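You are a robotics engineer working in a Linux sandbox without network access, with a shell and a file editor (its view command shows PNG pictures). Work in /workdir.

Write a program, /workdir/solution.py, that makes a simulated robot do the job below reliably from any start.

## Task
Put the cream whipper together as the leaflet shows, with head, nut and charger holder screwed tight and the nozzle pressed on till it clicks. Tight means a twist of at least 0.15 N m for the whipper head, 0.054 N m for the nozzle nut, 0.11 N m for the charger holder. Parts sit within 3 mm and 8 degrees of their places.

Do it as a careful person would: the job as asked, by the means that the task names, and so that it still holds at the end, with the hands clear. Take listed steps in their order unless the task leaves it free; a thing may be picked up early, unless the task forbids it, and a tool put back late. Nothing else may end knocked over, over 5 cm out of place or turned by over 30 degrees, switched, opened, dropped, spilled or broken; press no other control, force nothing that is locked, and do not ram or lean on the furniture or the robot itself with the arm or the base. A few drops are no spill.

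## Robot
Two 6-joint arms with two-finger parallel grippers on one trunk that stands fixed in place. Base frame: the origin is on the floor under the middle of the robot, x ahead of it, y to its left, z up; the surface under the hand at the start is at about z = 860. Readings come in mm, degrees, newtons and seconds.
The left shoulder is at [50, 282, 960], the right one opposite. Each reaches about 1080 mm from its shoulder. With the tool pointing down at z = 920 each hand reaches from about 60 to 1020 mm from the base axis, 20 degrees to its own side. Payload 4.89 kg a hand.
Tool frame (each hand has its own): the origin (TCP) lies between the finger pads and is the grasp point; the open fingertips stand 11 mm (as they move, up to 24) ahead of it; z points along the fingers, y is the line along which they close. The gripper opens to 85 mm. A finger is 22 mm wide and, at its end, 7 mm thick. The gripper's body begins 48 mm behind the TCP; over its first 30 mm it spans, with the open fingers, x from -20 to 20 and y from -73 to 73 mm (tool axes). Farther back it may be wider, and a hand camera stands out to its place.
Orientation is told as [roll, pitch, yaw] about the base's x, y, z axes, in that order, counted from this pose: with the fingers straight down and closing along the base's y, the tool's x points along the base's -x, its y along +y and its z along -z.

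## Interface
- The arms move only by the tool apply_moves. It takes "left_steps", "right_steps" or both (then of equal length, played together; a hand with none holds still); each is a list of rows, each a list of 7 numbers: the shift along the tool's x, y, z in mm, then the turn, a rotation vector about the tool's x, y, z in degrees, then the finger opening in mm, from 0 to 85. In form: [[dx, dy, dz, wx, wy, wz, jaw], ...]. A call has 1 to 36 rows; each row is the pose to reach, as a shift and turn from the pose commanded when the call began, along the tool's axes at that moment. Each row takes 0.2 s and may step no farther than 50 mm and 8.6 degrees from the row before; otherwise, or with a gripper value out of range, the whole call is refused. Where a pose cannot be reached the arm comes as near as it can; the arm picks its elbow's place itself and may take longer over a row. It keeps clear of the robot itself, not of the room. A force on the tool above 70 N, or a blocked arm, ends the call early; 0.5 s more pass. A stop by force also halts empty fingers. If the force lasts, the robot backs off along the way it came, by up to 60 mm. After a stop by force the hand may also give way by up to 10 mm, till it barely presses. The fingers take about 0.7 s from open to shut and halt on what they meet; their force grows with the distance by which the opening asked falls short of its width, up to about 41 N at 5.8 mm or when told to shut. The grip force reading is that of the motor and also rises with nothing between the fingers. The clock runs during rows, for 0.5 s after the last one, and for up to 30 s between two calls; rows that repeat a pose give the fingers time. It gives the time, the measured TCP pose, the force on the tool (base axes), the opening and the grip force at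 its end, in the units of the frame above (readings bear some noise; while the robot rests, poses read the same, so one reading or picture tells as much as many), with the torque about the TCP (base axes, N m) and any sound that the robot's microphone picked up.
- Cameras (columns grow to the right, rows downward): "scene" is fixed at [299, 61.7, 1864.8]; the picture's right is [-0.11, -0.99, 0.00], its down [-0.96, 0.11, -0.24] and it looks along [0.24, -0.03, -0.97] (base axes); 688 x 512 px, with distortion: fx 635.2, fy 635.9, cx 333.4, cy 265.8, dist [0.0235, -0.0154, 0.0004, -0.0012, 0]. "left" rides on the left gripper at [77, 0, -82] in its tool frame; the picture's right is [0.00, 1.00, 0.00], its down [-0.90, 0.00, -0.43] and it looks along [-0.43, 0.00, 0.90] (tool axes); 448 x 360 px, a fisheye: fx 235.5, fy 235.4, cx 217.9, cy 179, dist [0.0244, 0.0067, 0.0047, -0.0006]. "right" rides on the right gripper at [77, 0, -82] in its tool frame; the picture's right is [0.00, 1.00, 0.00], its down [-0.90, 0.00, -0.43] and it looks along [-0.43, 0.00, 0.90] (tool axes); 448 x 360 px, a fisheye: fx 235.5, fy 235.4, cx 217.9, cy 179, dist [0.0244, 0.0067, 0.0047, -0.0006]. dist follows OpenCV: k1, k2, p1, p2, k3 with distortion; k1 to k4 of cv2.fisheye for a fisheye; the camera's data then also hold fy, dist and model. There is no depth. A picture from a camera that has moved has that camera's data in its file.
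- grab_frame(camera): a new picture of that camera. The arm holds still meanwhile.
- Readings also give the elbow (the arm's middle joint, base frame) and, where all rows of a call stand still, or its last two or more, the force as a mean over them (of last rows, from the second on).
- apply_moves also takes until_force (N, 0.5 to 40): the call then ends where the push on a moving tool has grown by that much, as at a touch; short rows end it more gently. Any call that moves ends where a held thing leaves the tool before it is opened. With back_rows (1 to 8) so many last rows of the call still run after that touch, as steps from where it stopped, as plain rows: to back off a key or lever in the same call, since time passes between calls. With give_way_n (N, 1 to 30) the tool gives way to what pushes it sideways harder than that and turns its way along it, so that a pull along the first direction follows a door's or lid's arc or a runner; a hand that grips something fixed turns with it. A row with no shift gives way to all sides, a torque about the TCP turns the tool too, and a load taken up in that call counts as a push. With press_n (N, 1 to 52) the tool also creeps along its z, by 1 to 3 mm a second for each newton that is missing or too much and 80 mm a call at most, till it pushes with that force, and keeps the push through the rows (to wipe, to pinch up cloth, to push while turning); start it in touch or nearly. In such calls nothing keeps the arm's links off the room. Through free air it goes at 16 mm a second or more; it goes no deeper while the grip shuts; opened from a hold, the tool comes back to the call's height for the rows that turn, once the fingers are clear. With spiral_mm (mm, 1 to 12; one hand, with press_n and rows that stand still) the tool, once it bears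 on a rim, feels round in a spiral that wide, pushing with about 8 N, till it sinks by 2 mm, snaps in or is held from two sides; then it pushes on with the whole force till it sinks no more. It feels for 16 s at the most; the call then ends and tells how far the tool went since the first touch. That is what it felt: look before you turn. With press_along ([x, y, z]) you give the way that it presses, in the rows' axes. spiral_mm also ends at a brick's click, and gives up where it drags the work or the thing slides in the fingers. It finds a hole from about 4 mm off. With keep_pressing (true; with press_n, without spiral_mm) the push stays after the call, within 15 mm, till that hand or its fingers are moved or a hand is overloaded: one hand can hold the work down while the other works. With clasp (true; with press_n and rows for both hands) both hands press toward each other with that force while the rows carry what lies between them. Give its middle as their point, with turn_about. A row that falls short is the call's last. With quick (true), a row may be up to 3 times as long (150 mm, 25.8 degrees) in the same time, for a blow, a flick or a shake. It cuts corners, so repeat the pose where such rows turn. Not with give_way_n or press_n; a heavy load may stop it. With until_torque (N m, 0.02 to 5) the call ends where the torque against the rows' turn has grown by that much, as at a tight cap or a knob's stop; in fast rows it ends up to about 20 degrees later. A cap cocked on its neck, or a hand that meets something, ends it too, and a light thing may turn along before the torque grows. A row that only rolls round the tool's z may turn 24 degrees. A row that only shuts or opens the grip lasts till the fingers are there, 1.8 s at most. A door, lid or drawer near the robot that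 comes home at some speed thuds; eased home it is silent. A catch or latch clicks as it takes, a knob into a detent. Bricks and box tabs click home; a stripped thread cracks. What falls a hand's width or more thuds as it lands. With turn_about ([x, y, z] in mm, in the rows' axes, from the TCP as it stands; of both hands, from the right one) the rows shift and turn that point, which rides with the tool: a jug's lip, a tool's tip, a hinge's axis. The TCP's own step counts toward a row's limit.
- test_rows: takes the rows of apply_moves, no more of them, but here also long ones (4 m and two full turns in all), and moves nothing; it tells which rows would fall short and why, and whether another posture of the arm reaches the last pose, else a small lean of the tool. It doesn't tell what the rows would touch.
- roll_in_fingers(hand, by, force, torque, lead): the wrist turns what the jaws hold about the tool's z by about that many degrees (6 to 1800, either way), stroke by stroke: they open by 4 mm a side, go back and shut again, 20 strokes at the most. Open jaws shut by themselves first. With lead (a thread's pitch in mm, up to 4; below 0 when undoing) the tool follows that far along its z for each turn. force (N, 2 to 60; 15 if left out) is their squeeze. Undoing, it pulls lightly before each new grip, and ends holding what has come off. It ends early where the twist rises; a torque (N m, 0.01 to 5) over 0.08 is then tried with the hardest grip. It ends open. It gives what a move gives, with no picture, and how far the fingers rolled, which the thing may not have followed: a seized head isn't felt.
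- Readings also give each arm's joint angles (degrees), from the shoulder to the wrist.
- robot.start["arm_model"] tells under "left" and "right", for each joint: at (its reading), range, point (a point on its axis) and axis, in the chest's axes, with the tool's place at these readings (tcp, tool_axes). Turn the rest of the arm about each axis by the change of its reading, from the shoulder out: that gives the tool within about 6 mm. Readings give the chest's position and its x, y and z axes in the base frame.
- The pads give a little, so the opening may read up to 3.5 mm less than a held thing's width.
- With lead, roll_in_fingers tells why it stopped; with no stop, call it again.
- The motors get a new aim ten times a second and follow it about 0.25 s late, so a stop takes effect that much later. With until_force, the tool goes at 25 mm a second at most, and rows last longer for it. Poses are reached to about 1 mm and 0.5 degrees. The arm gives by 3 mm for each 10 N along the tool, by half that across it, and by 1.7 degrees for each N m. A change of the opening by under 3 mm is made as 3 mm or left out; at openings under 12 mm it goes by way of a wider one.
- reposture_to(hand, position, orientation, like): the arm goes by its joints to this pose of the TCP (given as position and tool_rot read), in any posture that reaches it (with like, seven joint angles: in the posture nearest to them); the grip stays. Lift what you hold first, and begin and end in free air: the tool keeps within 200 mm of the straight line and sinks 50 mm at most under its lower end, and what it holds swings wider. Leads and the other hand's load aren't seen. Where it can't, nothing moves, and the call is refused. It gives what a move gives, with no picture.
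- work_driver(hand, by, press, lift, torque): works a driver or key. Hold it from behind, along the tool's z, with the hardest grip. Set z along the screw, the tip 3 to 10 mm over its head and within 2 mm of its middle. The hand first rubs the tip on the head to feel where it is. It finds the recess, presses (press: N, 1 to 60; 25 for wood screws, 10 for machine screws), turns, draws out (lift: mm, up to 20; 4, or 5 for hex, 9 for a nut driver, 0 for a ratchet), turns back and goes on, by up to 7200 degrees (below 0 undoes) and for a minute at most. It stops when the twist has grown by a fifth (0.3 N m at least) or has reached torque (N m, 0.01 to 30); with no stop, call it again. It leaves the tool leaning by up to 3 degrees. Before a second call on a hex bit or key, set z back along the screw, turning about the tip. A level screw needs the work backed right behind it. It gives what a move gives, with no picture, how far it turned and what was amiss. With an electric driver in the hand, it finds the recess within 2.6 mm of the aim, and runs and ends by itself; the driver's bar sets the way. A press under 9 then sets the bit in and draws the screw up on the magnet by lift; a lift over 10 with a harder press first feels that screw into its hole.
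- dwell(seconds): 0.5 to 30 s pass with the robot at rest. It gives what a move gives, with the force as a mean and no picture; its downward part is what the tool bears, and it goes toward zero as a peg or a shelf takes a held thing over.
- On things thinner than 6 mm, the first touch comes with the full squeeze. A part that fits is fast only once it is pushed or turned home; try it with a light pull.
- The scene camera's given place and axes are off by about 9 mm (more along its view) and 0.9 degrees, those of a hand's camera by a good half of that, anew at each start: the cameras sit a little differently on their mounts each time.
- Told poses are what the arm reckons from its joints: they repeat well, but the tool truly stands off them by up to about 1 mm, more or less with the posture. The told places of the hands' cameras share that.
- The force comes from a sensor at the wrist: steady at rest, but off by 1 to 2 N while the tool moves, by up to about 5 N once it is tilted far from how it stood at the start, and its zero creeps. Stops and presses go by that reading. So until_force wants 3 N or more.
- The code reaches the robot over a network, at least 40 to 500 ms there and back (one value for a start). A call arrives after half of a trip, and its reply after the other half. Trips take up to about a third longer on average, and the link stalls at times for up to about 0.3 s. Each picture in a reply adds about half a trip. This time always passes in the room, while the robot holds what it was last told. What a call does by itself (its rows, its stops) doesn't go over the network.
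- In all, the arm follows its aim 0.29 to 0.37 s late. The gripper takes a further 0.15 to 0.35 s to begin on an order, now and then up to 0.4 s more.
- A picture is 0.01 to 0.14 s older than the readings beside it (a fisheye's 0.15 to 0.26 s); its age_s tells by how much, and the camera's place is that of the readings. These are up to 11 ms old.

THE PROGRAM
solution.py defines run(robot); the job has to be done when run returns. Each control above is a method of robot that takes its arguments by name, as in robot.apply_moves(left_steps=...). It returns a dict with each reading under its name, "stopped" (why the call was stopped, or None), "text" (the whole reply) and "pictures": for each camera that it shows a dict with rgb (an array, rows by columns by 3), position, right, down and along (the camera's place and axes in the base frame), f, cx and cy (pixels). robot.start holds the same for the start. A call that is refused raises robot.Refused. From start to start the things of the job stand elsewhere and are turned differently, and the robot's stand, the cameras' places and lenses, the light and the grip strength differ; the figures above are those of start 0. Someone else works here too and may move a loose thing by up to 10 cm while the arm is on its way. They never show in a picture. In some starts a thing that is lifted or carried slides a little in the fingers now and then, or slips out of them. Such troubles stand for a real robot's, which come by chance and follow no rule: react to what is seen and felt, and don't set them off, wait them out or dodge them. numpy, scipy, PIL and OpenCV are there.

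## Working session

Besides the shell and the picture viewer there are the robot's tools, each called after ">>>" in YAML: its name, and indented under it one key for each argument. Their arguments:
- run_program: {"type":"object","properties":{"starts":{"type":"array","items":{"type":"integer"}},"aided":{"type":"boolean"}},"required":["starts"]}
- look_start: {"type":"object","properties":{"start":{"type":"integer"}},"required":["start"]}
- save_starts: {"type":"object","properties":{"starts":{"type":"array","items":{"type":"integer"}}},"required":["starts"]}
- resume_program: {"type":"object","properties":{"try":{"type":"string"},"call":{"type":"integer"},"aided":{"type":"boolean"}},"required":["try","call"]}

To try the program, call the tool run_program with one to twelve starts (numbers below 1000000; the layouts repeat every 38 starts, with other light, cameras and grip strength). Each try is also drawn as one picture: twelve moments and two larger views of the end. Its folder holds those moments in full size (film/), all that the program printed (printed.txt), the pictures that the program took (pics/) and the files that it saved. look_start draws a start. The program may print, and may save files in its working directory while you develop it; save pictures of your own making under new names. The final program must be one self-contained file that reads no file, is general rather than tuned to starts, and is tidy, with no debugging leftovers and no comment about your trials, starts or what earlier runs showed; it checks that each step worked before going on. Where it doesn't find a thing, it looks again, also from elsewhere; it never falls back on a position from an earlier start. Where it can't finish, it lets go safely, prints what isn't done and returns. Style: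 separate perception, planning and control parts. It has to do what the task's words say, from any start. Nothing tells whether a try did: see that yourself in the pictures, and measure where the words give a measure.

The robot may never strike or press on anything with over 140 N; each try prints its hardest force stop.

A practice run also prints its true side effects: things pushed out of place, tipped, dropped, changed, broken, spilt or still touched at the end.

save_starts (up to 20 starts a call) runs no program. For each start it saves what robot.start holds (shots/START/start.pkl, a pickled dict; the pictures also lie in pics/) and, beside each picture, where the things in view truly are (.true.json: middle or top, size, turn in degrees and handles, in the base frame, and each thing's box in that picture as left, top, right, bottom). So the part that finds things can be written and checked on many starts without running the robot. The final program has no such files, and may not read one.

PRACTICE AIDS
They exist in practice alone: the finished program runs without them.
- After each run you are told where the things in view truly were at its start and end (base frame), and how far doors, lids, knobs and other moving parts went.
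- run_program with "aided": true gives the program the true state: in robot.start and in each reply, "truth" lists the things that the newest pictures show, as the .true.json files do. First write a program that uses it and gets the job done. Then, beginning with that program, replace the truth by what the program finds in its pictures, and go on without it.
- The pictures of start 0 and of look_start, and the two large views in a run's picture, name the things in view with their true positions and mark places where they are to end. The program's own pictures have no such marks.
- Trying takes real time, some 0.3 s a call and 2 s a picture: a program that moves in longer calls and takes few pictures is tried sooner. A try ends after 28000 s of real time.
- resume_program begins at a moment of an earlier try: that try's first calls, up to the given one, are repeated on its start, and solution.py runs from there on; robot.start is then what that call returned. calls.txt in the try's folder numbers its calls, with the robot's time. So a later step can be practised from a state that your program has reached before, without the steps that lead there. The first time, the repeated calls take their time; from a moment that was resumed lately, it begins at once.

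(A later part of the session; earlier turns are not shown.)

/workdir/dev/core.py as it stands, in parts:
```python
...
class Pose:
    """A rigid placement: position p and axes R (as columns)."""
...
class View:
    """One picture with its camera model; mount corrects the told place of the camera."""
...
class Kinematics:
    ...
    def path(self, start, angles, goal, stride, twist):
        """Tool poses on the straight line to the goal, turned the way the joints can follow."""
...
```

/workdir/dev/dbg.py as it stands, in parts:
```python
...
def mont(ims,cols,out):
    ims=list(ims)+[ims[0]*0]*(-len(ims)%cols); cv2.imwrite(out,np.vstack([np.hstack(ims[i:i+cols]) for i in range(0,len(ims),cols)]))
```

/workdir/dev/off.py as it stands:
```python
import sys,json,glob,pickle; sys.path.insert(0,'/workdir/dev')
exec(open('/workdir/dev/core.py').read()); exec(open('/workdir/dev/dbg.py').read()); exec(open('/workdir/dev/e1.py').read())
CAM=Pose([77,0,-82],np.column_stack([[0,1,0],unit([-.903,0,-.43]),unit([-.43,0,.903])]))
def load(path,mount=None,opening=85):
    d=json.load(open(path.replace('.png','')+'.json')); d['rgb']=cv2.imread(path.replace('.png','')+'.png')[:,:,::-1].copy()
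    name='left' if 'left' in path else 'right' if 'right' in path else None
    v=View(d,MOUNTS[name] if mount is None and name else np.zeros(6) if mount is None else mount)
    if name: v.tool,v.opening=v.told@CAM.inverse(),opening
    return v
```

>>> run_program:
  starts: [38,39,40,41,42,43,44,45,46,47]
  aided: true

```text
start 38: the program ran to its end; ended at 109 s after 61 calls; force stops 0; side effects: none; picture: runs/026_start38/film.png
truly, at the start (base frame, mm): whipper bottle middle [648.0, -42.0, 939.0], turned -42.0 degrees; measuring tube middle [496.0, -57.0, 898.0], turned -6.0 degrees; head gasket middle [586.0, 216.0, 892.0], turned -101.0 degrees; gas charger middle [545.0, -138.0, 904.0], turned -82.0 degrees; whipper head middle [635.0, 119.0, 894.0], turned 113.0 degrees; nozzle nut middle [454.0, -238.0, 881.0], turned 27.0 degrees; piping nozzle middle [469.0, -198.0, 880.0], turned 129.0 degrees; charger holder middle [636.0, -244.0, 886.0], turned -3.0 degrees; dairy board middle [594.0, -9.0, 875.0], turned -101.0 degrees; walnut middle [716.0, -358.0, 879.0], turned 132.0 degrees; walnut middle [712.0, -397.0, 880.0], turned 86.0 degrees; leaflet middle [834.0, -70.0, 993.0], turned -101.0 degrees; walnut middle [767.0, -363.0, 880.0], turned 111.0 degrees; walnut middle [707.0, -436.0, 880.0], turned 101.0 degrees; walnut middle [747.0, -404.0, 879.0], turned 122.0 degrees; nut tray middle [757.0, -401.0, 875.0], turned 79.0 degrees
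truly, at the end (base frame, mm): whipper bottle middle [648.0, -42.0, 939.0], turned -42.0 degrees; measuring tube middle [496.0, -57.0, 898.0], turned -6.0 degrees; head gasket middle [586.0, 216.0, 892.0], turned -101.0 degrees; gas charger middle [545.0, -138.0, 904.0], turned -82.0 degrees; whipper head middle [635.0, 119.0, 894.0], turned 113.0 degrees; nozzle nut middle [454.0, -238.0, 881.0], turned 27.0 degrees; piping nozzle middle [469.0, -198.0, 880.0], turned 129.0 degrees; charger holder middle [636.0, -244.0, 886.0], turned -3.0 degrees
28

start 39: the program ran to its end; ended at 107 s after 60 calls; force stops 0; side effects: none; picture: runs/026_start39/film.png
truly, at the start (base frame, mm): whipper bottle middle [510.0, -42.0, 939.0], turned 153.0 degrees; measuring tube middle [409.0, -238.0, 898.0], turned -52.0 degrees; head gasket middle [406.0, 120.0, 892.0], turned -92.0 degrees; gas charger middle [360.0, -294.0, 904.0], turned 168.0 degrees; whipper head middle [525.0, -163.0, 894.0], turned -88.0 degrees; nozzle nut middle [409.0, -316.0, 881.0], turned -16.0 degrees; piping nozzle middle [321.0, -26.0, 880.0], turned 61.0 degrees; charger holder middle [545.0, -315.0, 886.0], turned 40.0 degrees; dairy board middle [448.0, -102.0, 875.0], turned -92.0 degrees
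truly, at the end (base frame, mm): whipper bottle middle [510.0, -42.0, 939.0], turned 153.0 degrees; measuring tube middle [409.0, -238.0, 898.0], turned -52.0 degrees; head gasket middle [406.0, 120.0, 892.0], turned -92.0 degrees; gas charger middle [360.0, -294.0, 904.0], turned 168.0 degrees; whipper head middle [525.0, -163.0, 894.0], turned -88.0 degrees; nozzle nut middle [409.0, -316.0, 881.0], turned -16.0 degrees; piping nozzle middle [321.0, -26.0, 880.0], turned 61.0 degrees; charger holder middle [545.0, -315.0, 886.0], turned 40.0 degrees; raclette cheese slice middle [392.0, 501.0, 868.0]; cheese plate middle [430.0, 499.0, 864.0], turned 88.0 degrees; raclette cheese slice middle [468.0, 498.0, 868.0]; raclette pan middle [575.0, 465.0, 871.0], turned -2.0 degrees; fondue warmer heat dial middle [467.0, 697.0, 890.0], turned to 0.0 degrees (shut 0.0, open 90.0); walnut middle [620.0, -453.0, 880.0], turned 95.0 degrees; walnut middle [618.0, -414.0, 879.0], turned 141.0 degrees; walnut middle [622.0, -492.0, 880.0], turned 110.0 degrees
truly, parts that move: fondue warmer heat dial turns from 0 (shut) to 90 (open) degrees: 0 at the start, 0 to 0 on the way, 0 at the end
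28

start 40: the program ran to its end; ended at 104 s after 60 calls; force stops 0; side effects: none; picture: runs/026_start40/film.png
truly, at the start (base frame, mm): whipper bottle middle [502.0, 137.0, 939.0], turned 143.0 degrees; measuring tube middle [633.0, 89.0, 898.0], turned -180.0 degrees; head gasket middle [499.0, 309.0, 892.0], turned -89.0 degrees; gas charger middle [572.0, 275.0, 904.0], turned 81.0 degrees; whipper head middle [642.0, 315.0, 894.0], turned -83.0 degrees; nozzle nut middle [642.0, 22.0, 881.0], turned 162.0 degrees; piping nozzle middle [423.0, -178.0, 880.0], turned 80.0 degrees; charger holder middle [435.0, 14.0, 886.0], turned -86.0 degrees; dairy board middle [551.0, 90.0, 875.0], turned -89.0 degrees; juice glass middle [750.0, 336.0, 903.0], turned 90.0 degrees; juice glass middle [750.0, 436.0, 903.0], turned 90.0 degrees
truly, at the end (base frame, mm): whipper bottle middle [502.0, 137.0, 939.0], turned 143.0 degrees; measuring tube middle [633.0, 89.0, 898.0], turned -180.0 degrees; head gasket middle [499.0, 309.0, 892.0], turned -89.0 degrees; gas charger middle [572.0, 275.0, 904.0], turned 81.0 degrees; whipper head middle [642.0, 315.0, 894.0], turned -83.0 degrees; nozzle nut middle [642.0, 22.0, 881.0], turned 162.0 degrees; piping nozzle middle [423.0, -178.0, 880.0], turned 80.0 degrees; charger holder middle [435.0, 14.0, 886.0], turned -86.0 degrees; raclette cheese slice middle [483.0, 667.0, 868.0]; cheese plate middle [521.0, 667.0, 864.0], turned 90.0 degrees
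28

start 41: the program ran to its end; ended at 93 s after 60 calls; force stops 0; side effects: none; picture: runs/026_start41/film.png
truly, at the start (base frame, mm): whipper bottle middle [535.0, 13.0, 939.0], turned -157.0 degrees; measuring tube middle [414.0, 48.0, 898.0], turned -131.0 degrees; head gasket middle [492.0, 187.0, 892.0], turned -100.0 degrees; gas charger middle [535.0, -227.0, 904.0], turned -178.0 degrees; whipper head middle [594.0, 225.0, 894.0], turned 10.0 degrees; nozzle nut middle [404.0, -117.0, 881.0], turned -143.0 degrees; piping nozzle middle [471.0, -177.0, 880.0], turned 63.0 degrees; charger holder middle [554.0, -320.0, 886.0], turned 177.0 degrees; juice glass middle [737.0, 192.0, 903.0], turned 80.0 degrees; juice glass middle [755.0, 291.0, 903.0], turned 80.0 degrees; dairy board middle [501.0, -39.0, 875.0], turned -100.0 degrees
truly, at the end (base frame, mm): whipper bottle middle [535.0, 13.0, 939.0], turned -157.0 degrees; measuring tube middle [414.0, 48.0, 898.0], turned -131.0 degrees; head gasket middle [492.0, 187.0, 892.0], turned -100.0 degrees; gas charger middle [535.0, -227.0, 904.0], turned -178.0 degrees; whipper head middle [594.0, 225.0, 894.0], turned 10.0 degrees; nozzle nut middle [404.0, -117.0, 881.0], turned -143.0 degrees; piping nozzle middle [471.0, -177.0, 880.0], turned 63.0 degrees; charger holder middle [554.0, -320.0, 886.0], turned 177.0 degrees; raclette cheese slice middle [533.0, 565.0, 868.0]; cheese plate middle [570.0, 559.0, 864.0], turned 80.0 degrees; walnut middle [617.0, -450.0, 880.0], turned 102.0 degrees; walnut middle [621.0, -411.0, 880.0], turned 86.0 degrees; walnut middle [625.0, -372.0, 879.0], turned 133.0 degrees; raclette cheese slice middle [608.0, 552.0,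 868.0]
28

start 42: the program crashed; ended at 6 s after 3 calls; force stops 0; side effects: none; picture: runs/026_start42/film.png
truly, at the start (base frame, mm): whipper bottle middle [581.0, 209.0, 939.0], turned 98.0 degrees; measuring tube middle [414.0, 261.0, 898.0], turned 26.0 degrees; head gasket middle [438.0, 355.0, 892.0], turned -82.0 degrees; gas charger middle [359.0, 273.0, 892.0], turned -53.0 degrees; whipper head middle [518.0, 381.0, 894.0], turned 49.0 degrees; nozzle nut middle [426.0, 38.0, 881.0], turned 83.0 degrees; piping nozzle middle [471.0, 18.0, 880.0], turned 50.0 degrees; charger holder middle [486.0, -124.0, 886.0], turned 71.0 degrees; juice glass middle [654.0, 538.0, 903.0], turned 98.0 degrees; juice glass middle [668.0, 439.0, 903.0], turned 98.0 degrees; raclette cheese slice middle [431.0, 738.0, 868.0]; raclette cheese slice middle [356.0, 727.0, 868.0]; cheese plate middle [393.0, 733.0, 864.0], turned 98.0 degrees; raclette pan middle [542.0, 725.0, 871.0], turned 8.0 degrees
truly, at the end (base frame, mm): whipper bottle middle [581.0, 209.0, 939.0], turned 98.0 degrees; measuring tube middle [414.0, 261.0, 898.0], turned 26.0 degrees; head gasket middle [438.0, 355.0, 892.0], turned -82.0 degrees; gas charger middle [359.0, 273.0, 892.0], turned -53.0 degrees; whipper head middle [518.0, 381.0, 894.0], turned 49.0 degrees; nozzle nut middle [426.0, 38.0, 881.0], turned 83.0 degrees; piping nozzle middle [471.0, 18.0, 880.0], turned 50.0 degrees; charger holder middle [486.0, -124.0, 886.0], turned 71.0 degrees; raclette cheese slice middle [356.0, 727.0, 868.0]; cheese plate middle [393.0, 733.0, 864.0], turned 98.0 degrees
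1
Traceback (most recent call last):
  File "solution.py", line 666, in run
    b=T['dairy board']; board=upright([*b['centre'][:2],872],b['yaw']); bp=np.array(T['whipper bottle']['centre'])
      ~^^^^^^^^^^^^^^^
KeyError: 'dairy board'

start 43: the program ran to its end; ended at 114 s after 60 calls; force stops 0; side effects: none; picture: runs/026_start43/film.png
truly, at the start (base frame, mm): whipper bottle middle [447.0, -64.0, 939.0], turned -29.0 degrees; measuring tube middle [309.0, -28.0, 898.0], turned 9.0 degrees; head gasket middle [385.0, 122.0, 892.0], turned -93.0 degrees; gas charger middle [385.0, -259.0, 904.0], turned -42.0 degrees; whipper head middle [468.0, 93.0, 894.0], turned -75.0 degrees; nozzle nut middle [303.0, -77.0, 881.0], turned -179.0 degrees; piping nozzle middle [471.0, -366.0, 880.0], turned 33.0 degrees; charger holder middle [501.0, -169.0, 886.0], turned 60.0 degrees; walnut middle [591.0, -415.0, 879.0], turned 140.0 degrees; dairy board middle [424.0, -101.0, 875.0], turned -93.0 degrees; walnut middle [592.0, -454.0, 880.0], turned 94.0 degrees; juice glass middle [627.0, 160.0, 903.0], turned 87.0 degrees; walnut middle [642.0, -412.0, 880.0], turned 119.0 degrees; leaflet middle [665.0, -113.0, 993.0], turned -93.0 degrees; walnut middle [593.0, -493.0, 880.0], turned 109.0 degrees
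truly, at the end (base frame, mm): whipper bottle middle [447.0, -64.0, 939.0], turned -29.0 degrees; measuring tube middle [309.0, -28.0, 898.0], turned 9.0 degrees; head gasket middle [385.0, 122.0, 892.0], turned -93.0 degrees; gas charger middle [385.0, -259.0, 904.0], turned -42.0 degrees; whipper head middle [468.0, 93.0, 894.0], turned -75.0 degrees; nozzle nut middle [303.0, -77.0, 881.0], turned -179.0 degrees; piping nozzle middle [471.0, -366.0, 880.0], turned 33.0 degrees; charger holder middle [501.0, -169.0, 886.0], turned 60.0 degrees; raclette cheese slice middle [376.0, 503.0, 868.0]; cheese plate middle [414.0, 501.0, 864.0], turned 87.0 degrees; raclette cheese slice middle [452.0, 499.0, 868.0]; raclette pan middle [558.0, 465.0, 871.0], turned -3.0 degrees; walnut middle [592.0, -454.0, 880.0], turned 94.0 degrees; walnut middle [591.0, -415.0, 879.0], turned 140.0 degrees; fondue warmer heat dial middle [453.0, 698.0, 890.0], turned to 0.0 degrees (shut 0.0, open 90.0); walnut middle [593.0, -493.0, 880.0], turned 109.0 degrees
truly, parts that move: fondue warmer heat dial turns from 0 (shut) to 90 (open) degrees: 0 at the start, 0 to 0 on the way, 0 at the end
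28

start 44: the program ran to its end; ended at 111 s after 60 calls; force stops 0; side effects: none; picture: runs/026_start44/film.png
truly, at the start (base frame, mm): whipper bottle middle [528.0, 40.0, 939.0], turned -59.0 degrees; measuring tube middle [465.0, 127.0, 898.0], turned 95.0 degrees; head gasket middle [531.0, 328.0, 892.0], turned -89.0 degrees; gas charger middle [664.0, 43.0, 904.0], turned 38.0 degrees; whipper head middle [661.0, 364.0, 894.0], turned -138.0 degrees; nozzle nut middle [481.0, -124.0, 881.0], turned -2.0 degrees; piping nozzle middle [610.0, 2.0, 880.0], turned 37.0 degrees; charger holder middle [681.0, -129.0, 886.0], turned -171.0 degrees; raclette cheese slice middle [494.0, 707.0, 868.0]; juice glass middle [767.0, 484.0, 903.0], turned 91.0 degrees; juice glass middle [770.0, 384.0, 903.0], turned 91.0 degrees; cheese plate middle [532.0, 708.0, 864.0], turned 91.0 degrees; raclette cheese slice middle [570.0, 709.0, 868.0]; dairy board middle [586.0, 109.0, 875.0], turned -89.0 degrees
truly, at the end (base frame, mm): whipper bottle middle [528.0, 40.0, 939.0], turned -59.0 degrees; measuring tube middle [465.0, 127.0, 898.0], turned 95.0 degrees; head gasket middle [531.0, 328.0, 892.0], turned -89.0 degrees; gas charger middle [664.0, 43.0, 904.0], turned 38.0 degrees; whipper head middle [661.0, 364.0, 894.0], turned -138.0 degrees; nozzle nut middle [481.0, -124.0, 881.0], turned -2.0 degrees; piping nozzle middle [610.0, 2.0, 880.0], turned 37.0 degrees; charger holder middle [681.0, -129.0, 886.0], turned -171.0 degrees
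28

start 45: the program ran to its end; ended at 94 s after 60 calls; force stops 0; side effects: none; picture: runs/026_start45/film.png
truly, at the start (base frame, mm): whipper bottle middle [525.0, 98.0, 939.0], turned 41.0 degrees; measuring tube middle [405.0, 176.0, 898.0], turned 61.0 degrees; head gasket middle [481.0, 256.0, 892.0], turned -90.0 degrees; gas charger middle [433.0, -108.0, 904.0], turned 8.0 degrees; whipper head middle [614.0, 257.0, 894.0], turned -179.0 degrees; nozzle nut middle [528.0, -104.0, 881.0], turned -47.0 degrees; piping nozzle middle [455.0, -234.0, 880.0], turned 54.0 degrees; charger holder middle [409.0, -50.0, 886.0], turned -150.0 degrees; dairy board middle [531.0, 36.0, 875.0], turned -90.0 degrees; juice glass middle [722.0, 306.0, 903.0], turned 90.0 degrees; juice glass middle [722.0, 406.0, 903.0], turned 90.0 degrees; walnut middle [712.0, -270.0, 879.0], turned 143.0 degrees; leaflet middle [773.0, 36.0, 993.0], turned -90.0 degrees
truly, at the end (base frame, mm): whipper bottle middle [525.0, 98.0, 939.0], turned 41.0 degrees; measuring tube middle [405.0, 176.0, 898.0], turned 61.0 degrees; head gasket middle [481.0, 256.0, 892.0], turned -90.0 degrees; gas charger middle [433.0, -108.0, 904.0], turned 8.0 degrees; whipper head middle [614.0, 257.0, 894.0], turned -179.0 degrees; nozzle nut middle [528.0, -104.0, 881.0], turned -47.0 degrees; piping nozzle middle [455.0, -234.0, 880.0], turned 54.0 degrees; charger holder middle [409.0, -50.0, 886.0], turned -150.0 degrees; raclette cheese slice middle [454.0, 637.0, 868.0]; cheese plate middle [492.0, 636.0, 864.0], turned 90.0 degrees; raclette cheese slice middle [530.0, 636.0, 868.0]
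28

start 46: the program ran to its end; ended at 104 s after 60 calls; force stops 0; side effects: none; picture: runs/026_start46/film.png
truly, at the start (base frame, mm): whipper bottle middle [524.0, 65.0, 939.0], turned -148.0 degrees; measuring tube middle [614.0, 176.0, 898.0], turned 36.0 degrees; head gasket middle [466.0, 328.0, 892.0], turned -85.0 degrees; gas charger middle [570.0, -130.0, 904.0], turned -33.0 degrees; whipper head middle [418.0, 139.0, 894.0], turned -9.0 degrees; nozzle nut middle [431.0, -164.0, 881.0], turned -48.0 degrees; piping nozzle middle [459.0, -97.0, 880.0], turned 21.0 degrees; charger holder middle [514.0, -46.0, 886.0], turned 127.0 degrees; dairy board middle [536.0, 113.0, 875.0], turned -85.0 degrees
truly, at the end (base frame, mm): whipper bottle middle [524.0, 65.0, 939.0], turned -148.0 degrees; measuring tube middle [614.0, 176.0, 898.0], turned 36.0 degrees; head gasket middle [466.0, 328.0, 892.0], turned -85.0 degrees; gas charger middle [570.0, -130.0, 904.0], turned -33.0 degrees; whipper head middle [418.0, 139.0, 894.0], turned -9.0 degrees; nozzle nut middle [431.0, -164.0, 881.0], turned -48.0 degrees; piping nozzle middle [459.0, -97.0, 880.0], turned 21.0 degrees; charger holder middle [514.0, -46.0, 886.0], turned 127.0 degrees; raclette cheese slice middle [404.0, 704.0, 868.0]; cheese plate middle [442.0, 707.0, 864.0], turned 95.0 degrees
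28

start 47: the program ran to its end; ended at 92 s after 60 calls; force stops 0; side effects: none; picture: runs/026_start47/film.png
truly, at the start (base frame, mm): whipper bottle middle [565.0, 118.0, 939.0], turned 84.0 degrees; measuring tube middle [596.0, 193.0, 898.0], turned -109.0 degrees; head gasket middle [573.0, 288.0, 892.0], turned -94.0 degrees; gas charger middle [478.0, 80.0, 904.0], turned -151.0 degrees; whipper head middle [685.0, 126.0, 894.0], turned 121.0 degrees; nozzle nut middle [695.0, -126.0, 881.0], turned -157.0 degrees; piping nozzle middle [594.0, -158.0, 880.0], turned 15.0 degrees; charger holder middle [673.0, -69.0, 886.0], turned 155.0 degrees; dairy board middle [607.0, 65.0, 875.0], turned -94.0 degrees
truly, at the end (base frame, mm): whipper bottle middle [565.0, 118.0, 939.0], turned 84.0 degrees; measuring tube middle [596.0, 193.0, 898.0], turned -109.0 degrees; head gasket middle [573.0, 288.0, 892.0], turned -94.0 degrees; gas charger middle [478.0, 80.0, 904.0], turned -151.0 degrees; whipper head middle [685.0, 126.0, 894.0], turned 121.0 degrees; nozzle nut middle [695.0, -126.0, 881.0], turned -157.0 degrees; piping nozzle middle [594.0, -158.0, 880.0], turned 15.0 degrees; charger holder middle [673.0, -69.0, 886.0], turned 155.0 degrees
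28
```

```bash
cd /workdir && cp dev/x.py dev/collect.py && cat >> dev/off.py <<'E'
def dataset(n):
    f=glob.glob(f'/workdir/runs/*_start{n}/data.pkl'); return pickle.load(open(sorted(f)[-1],'rb'))
def asview(d,mount=np.zeros(6)):
    return View(d['pic'],mount,Pose(*d['tool']) if d['tool'] else None,d['opening'])
E
python3 - <<'E'
import sys; sys.path.insert(0,'dev')
from off import *
ims=[]
for n in (38,39,40,41,42,43,44,45,46):
    ims.append(cv2.resize(dataset(n)[0]['pic']['rgb'][:,:,::-1],(600,446),interpolation=cv2.INTER_AREA))
mont(ims,3,'dev/a.jpg')
ims=[]
for n in (39,41,44,46):
    s=[d for d in dataset(n) if d['tag']=='survey']; ims+=[d['pic']['rgb'][:,:,::-1] for d in (s[1],s[2],s[5],s[4])]
mont(ims,4,'dev/b.jpg')
E
```

```text
(no output)
```

View /workdir/dev/a.jpg

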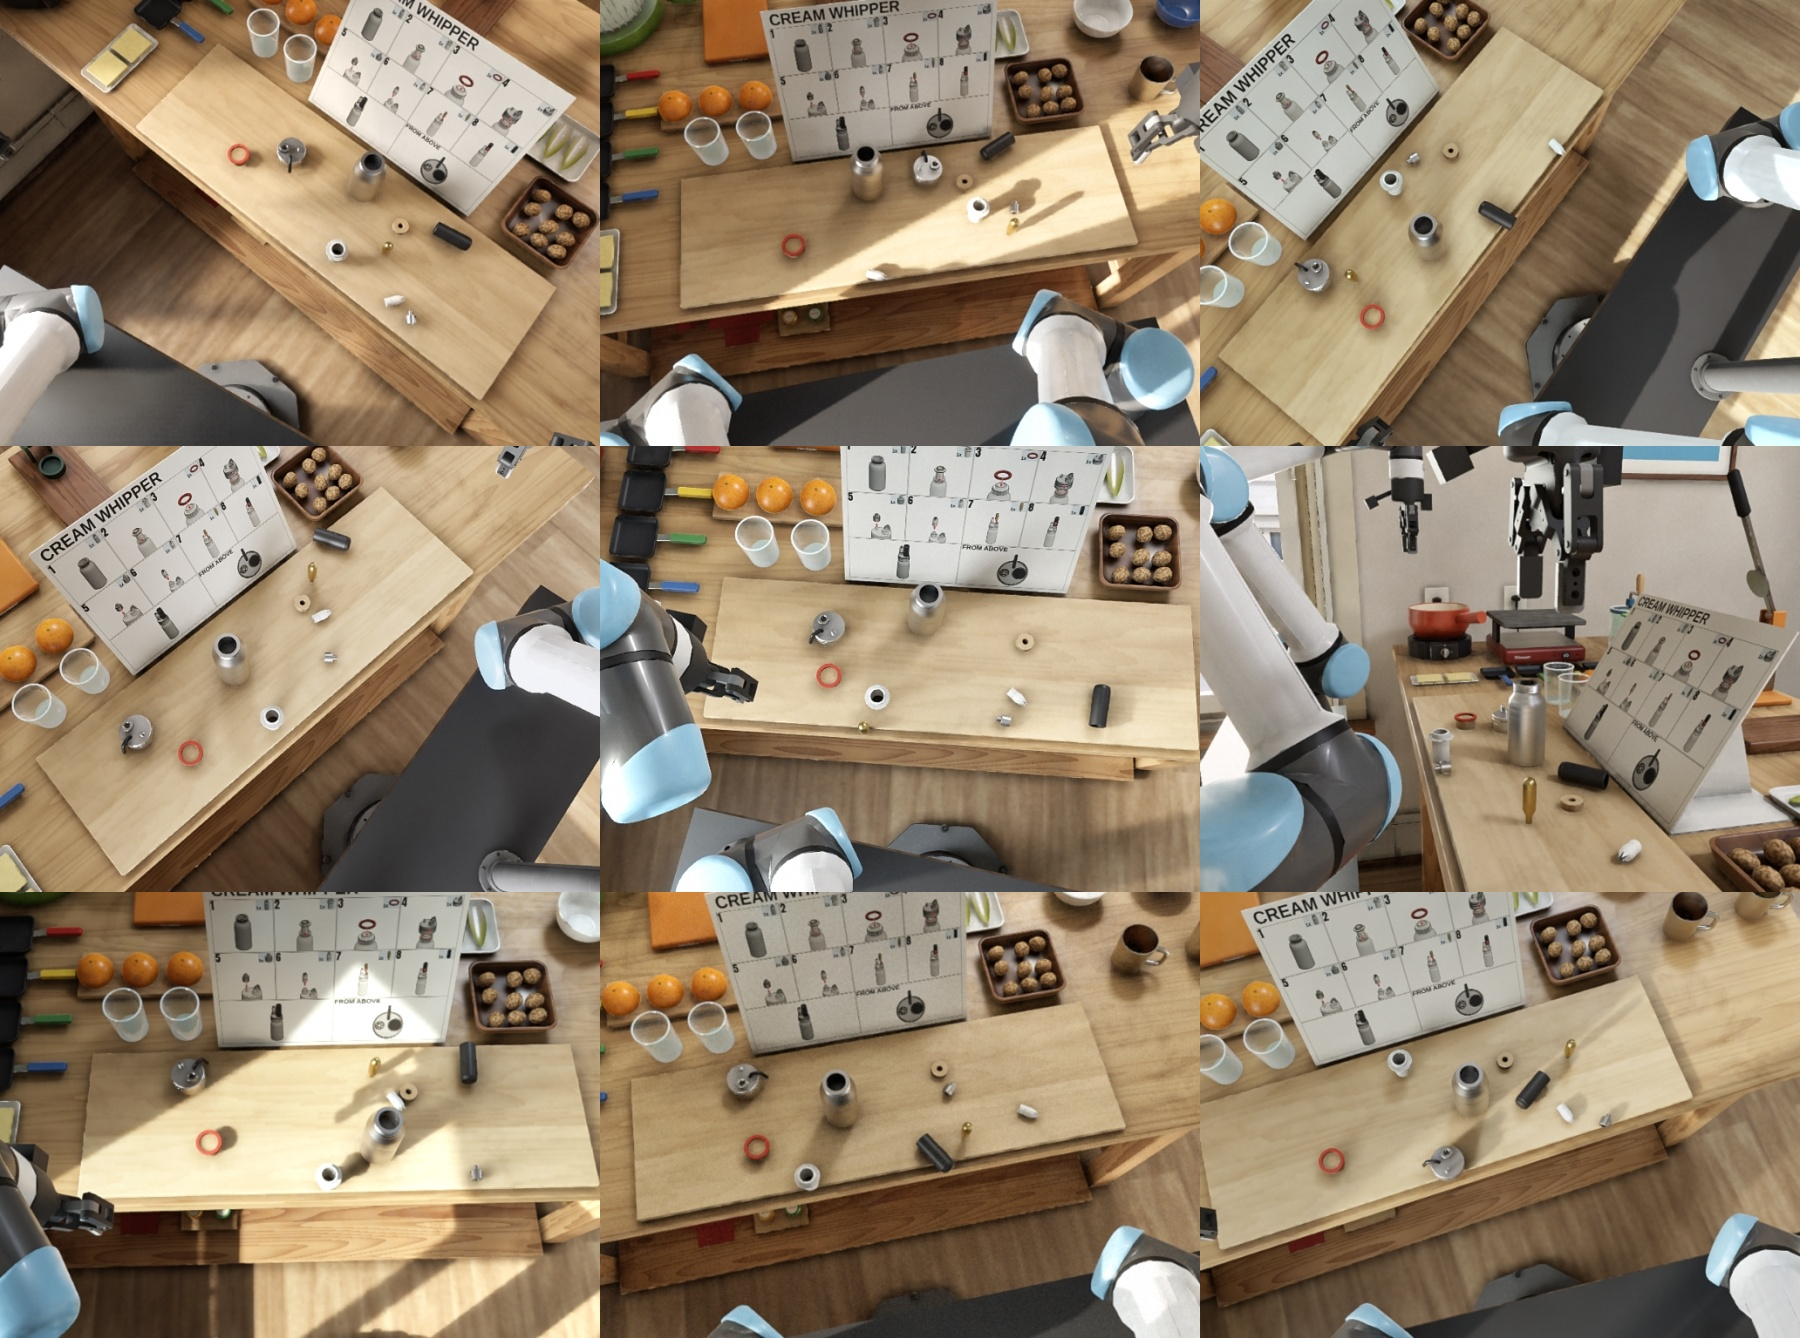

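View /workdir/dev/b.jpg

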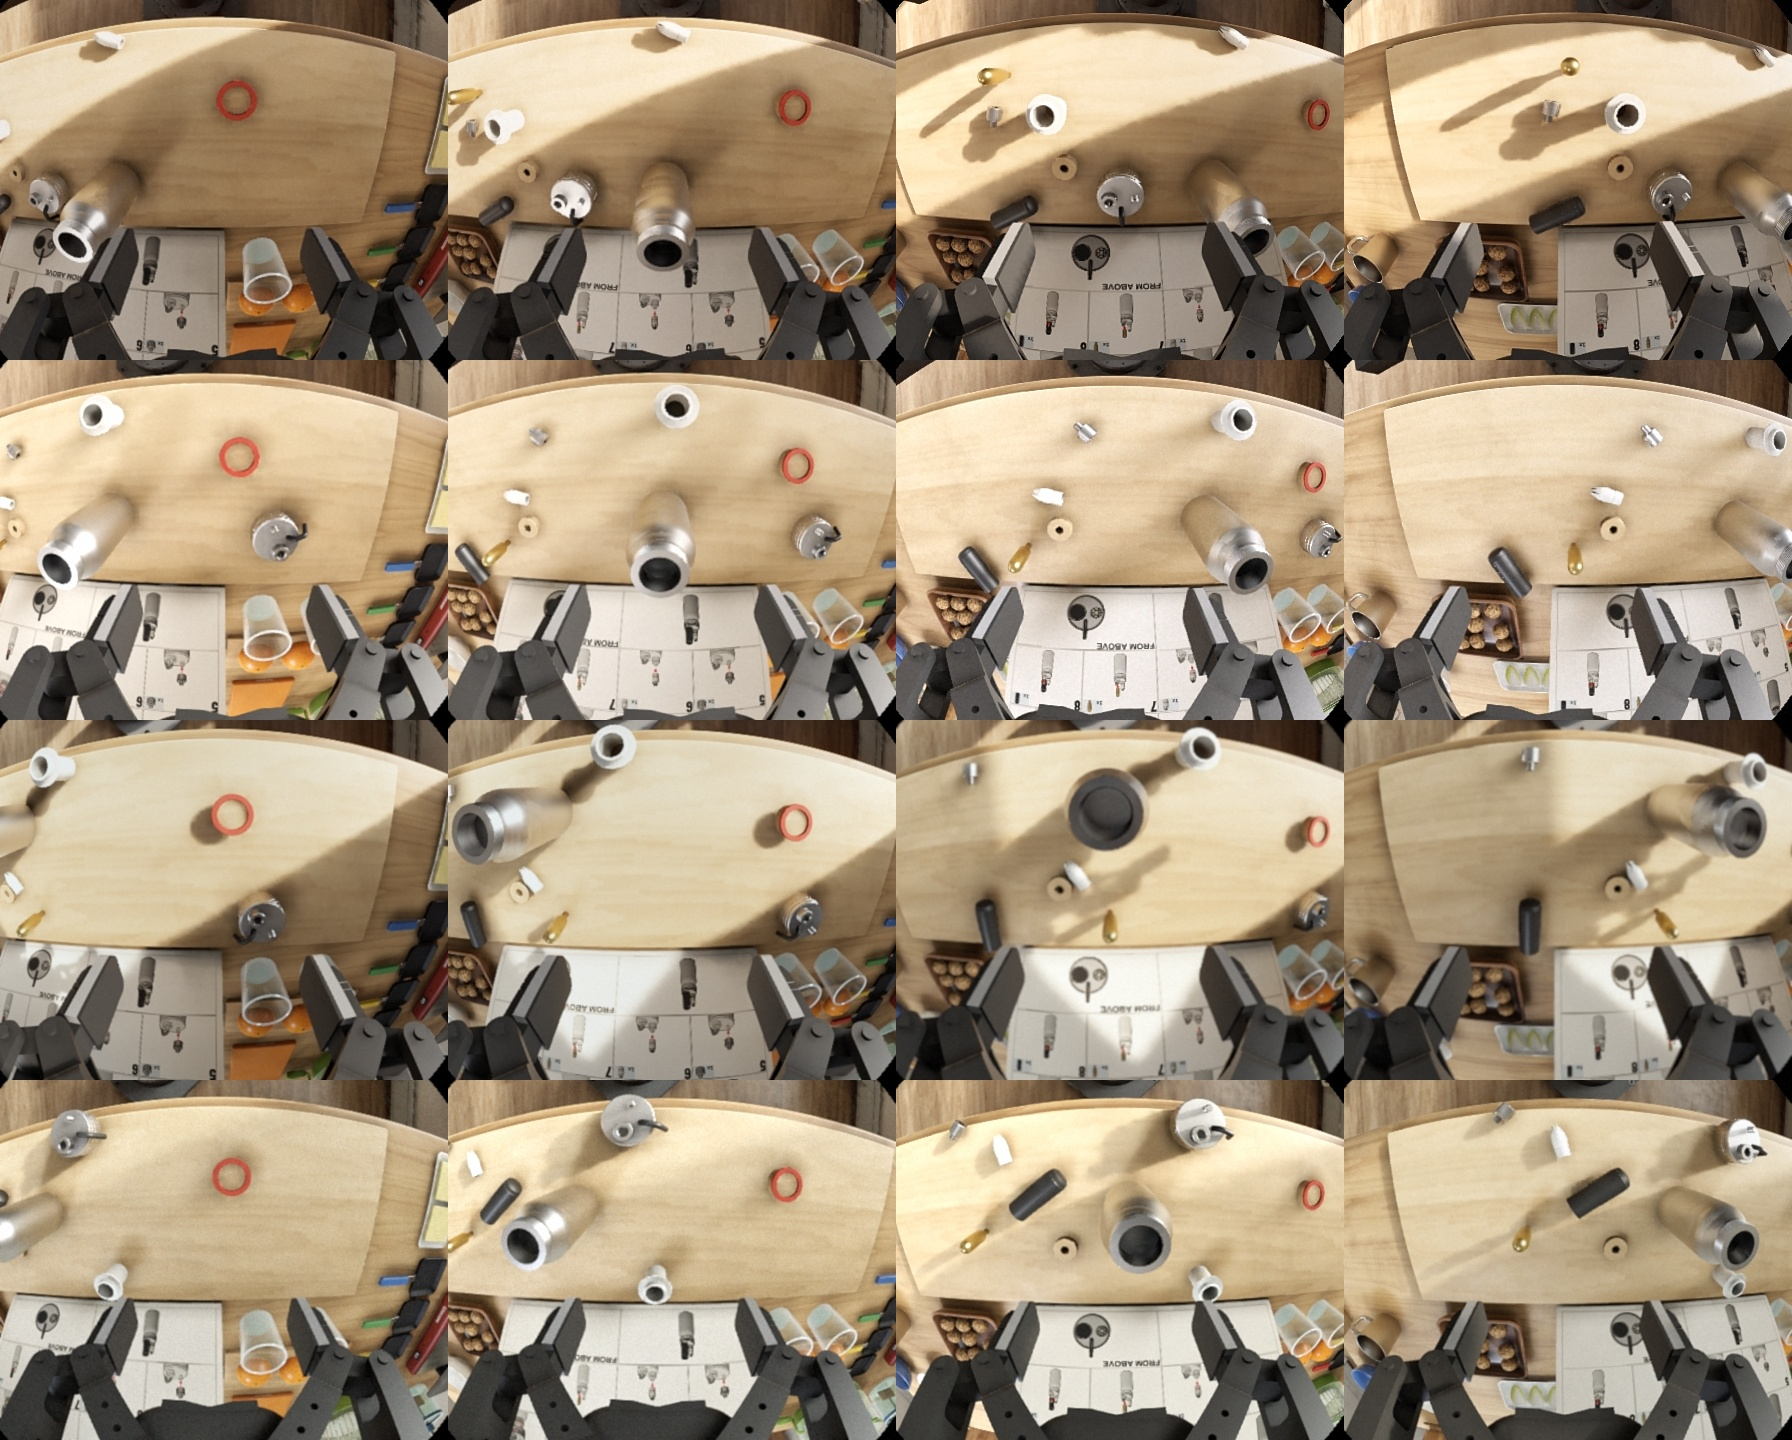

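```bash
cd /workdir && cat > dev/t1.py <<'E'
from off import *
ims=[]
for n,i in ((39,5),(41,5),(44,4),(46,5),(45,5),(47,4)):
    d=[d for d in dataset(n) if d['tag']=='survey'][i]; rgb=d['pic']['rgb'][:250]
    f=np.log(cv2.GaussianBlur(rgb.astype(np.float32),(0,0),.8)+12)
    def rel(x):
        u=np.clip(x*80+160,0,255).astype(np.uint8); return x-(cv2.medianBlur(u,61).astype(np.float32)-160)/80
    b=rel(f[...,2]-f[...,0]); g=rel(f[...,1]-f[...,0]); l=rel(f.mean(2)-5)
    c=lambda x,s:cv2.applyColorMap(np.clip(128+x*s,0,255).astype(np.uint8),cv2.COLORMAP_TWILIGHT_SHIFTED)
    ims+=[rgb[:,:,::-1],c(b,200),c(g,300),c(l,100)]
mont(ims,4,'dev/a.jpg')
E
python3 dev/t1.py
```

```text
(no output)
```

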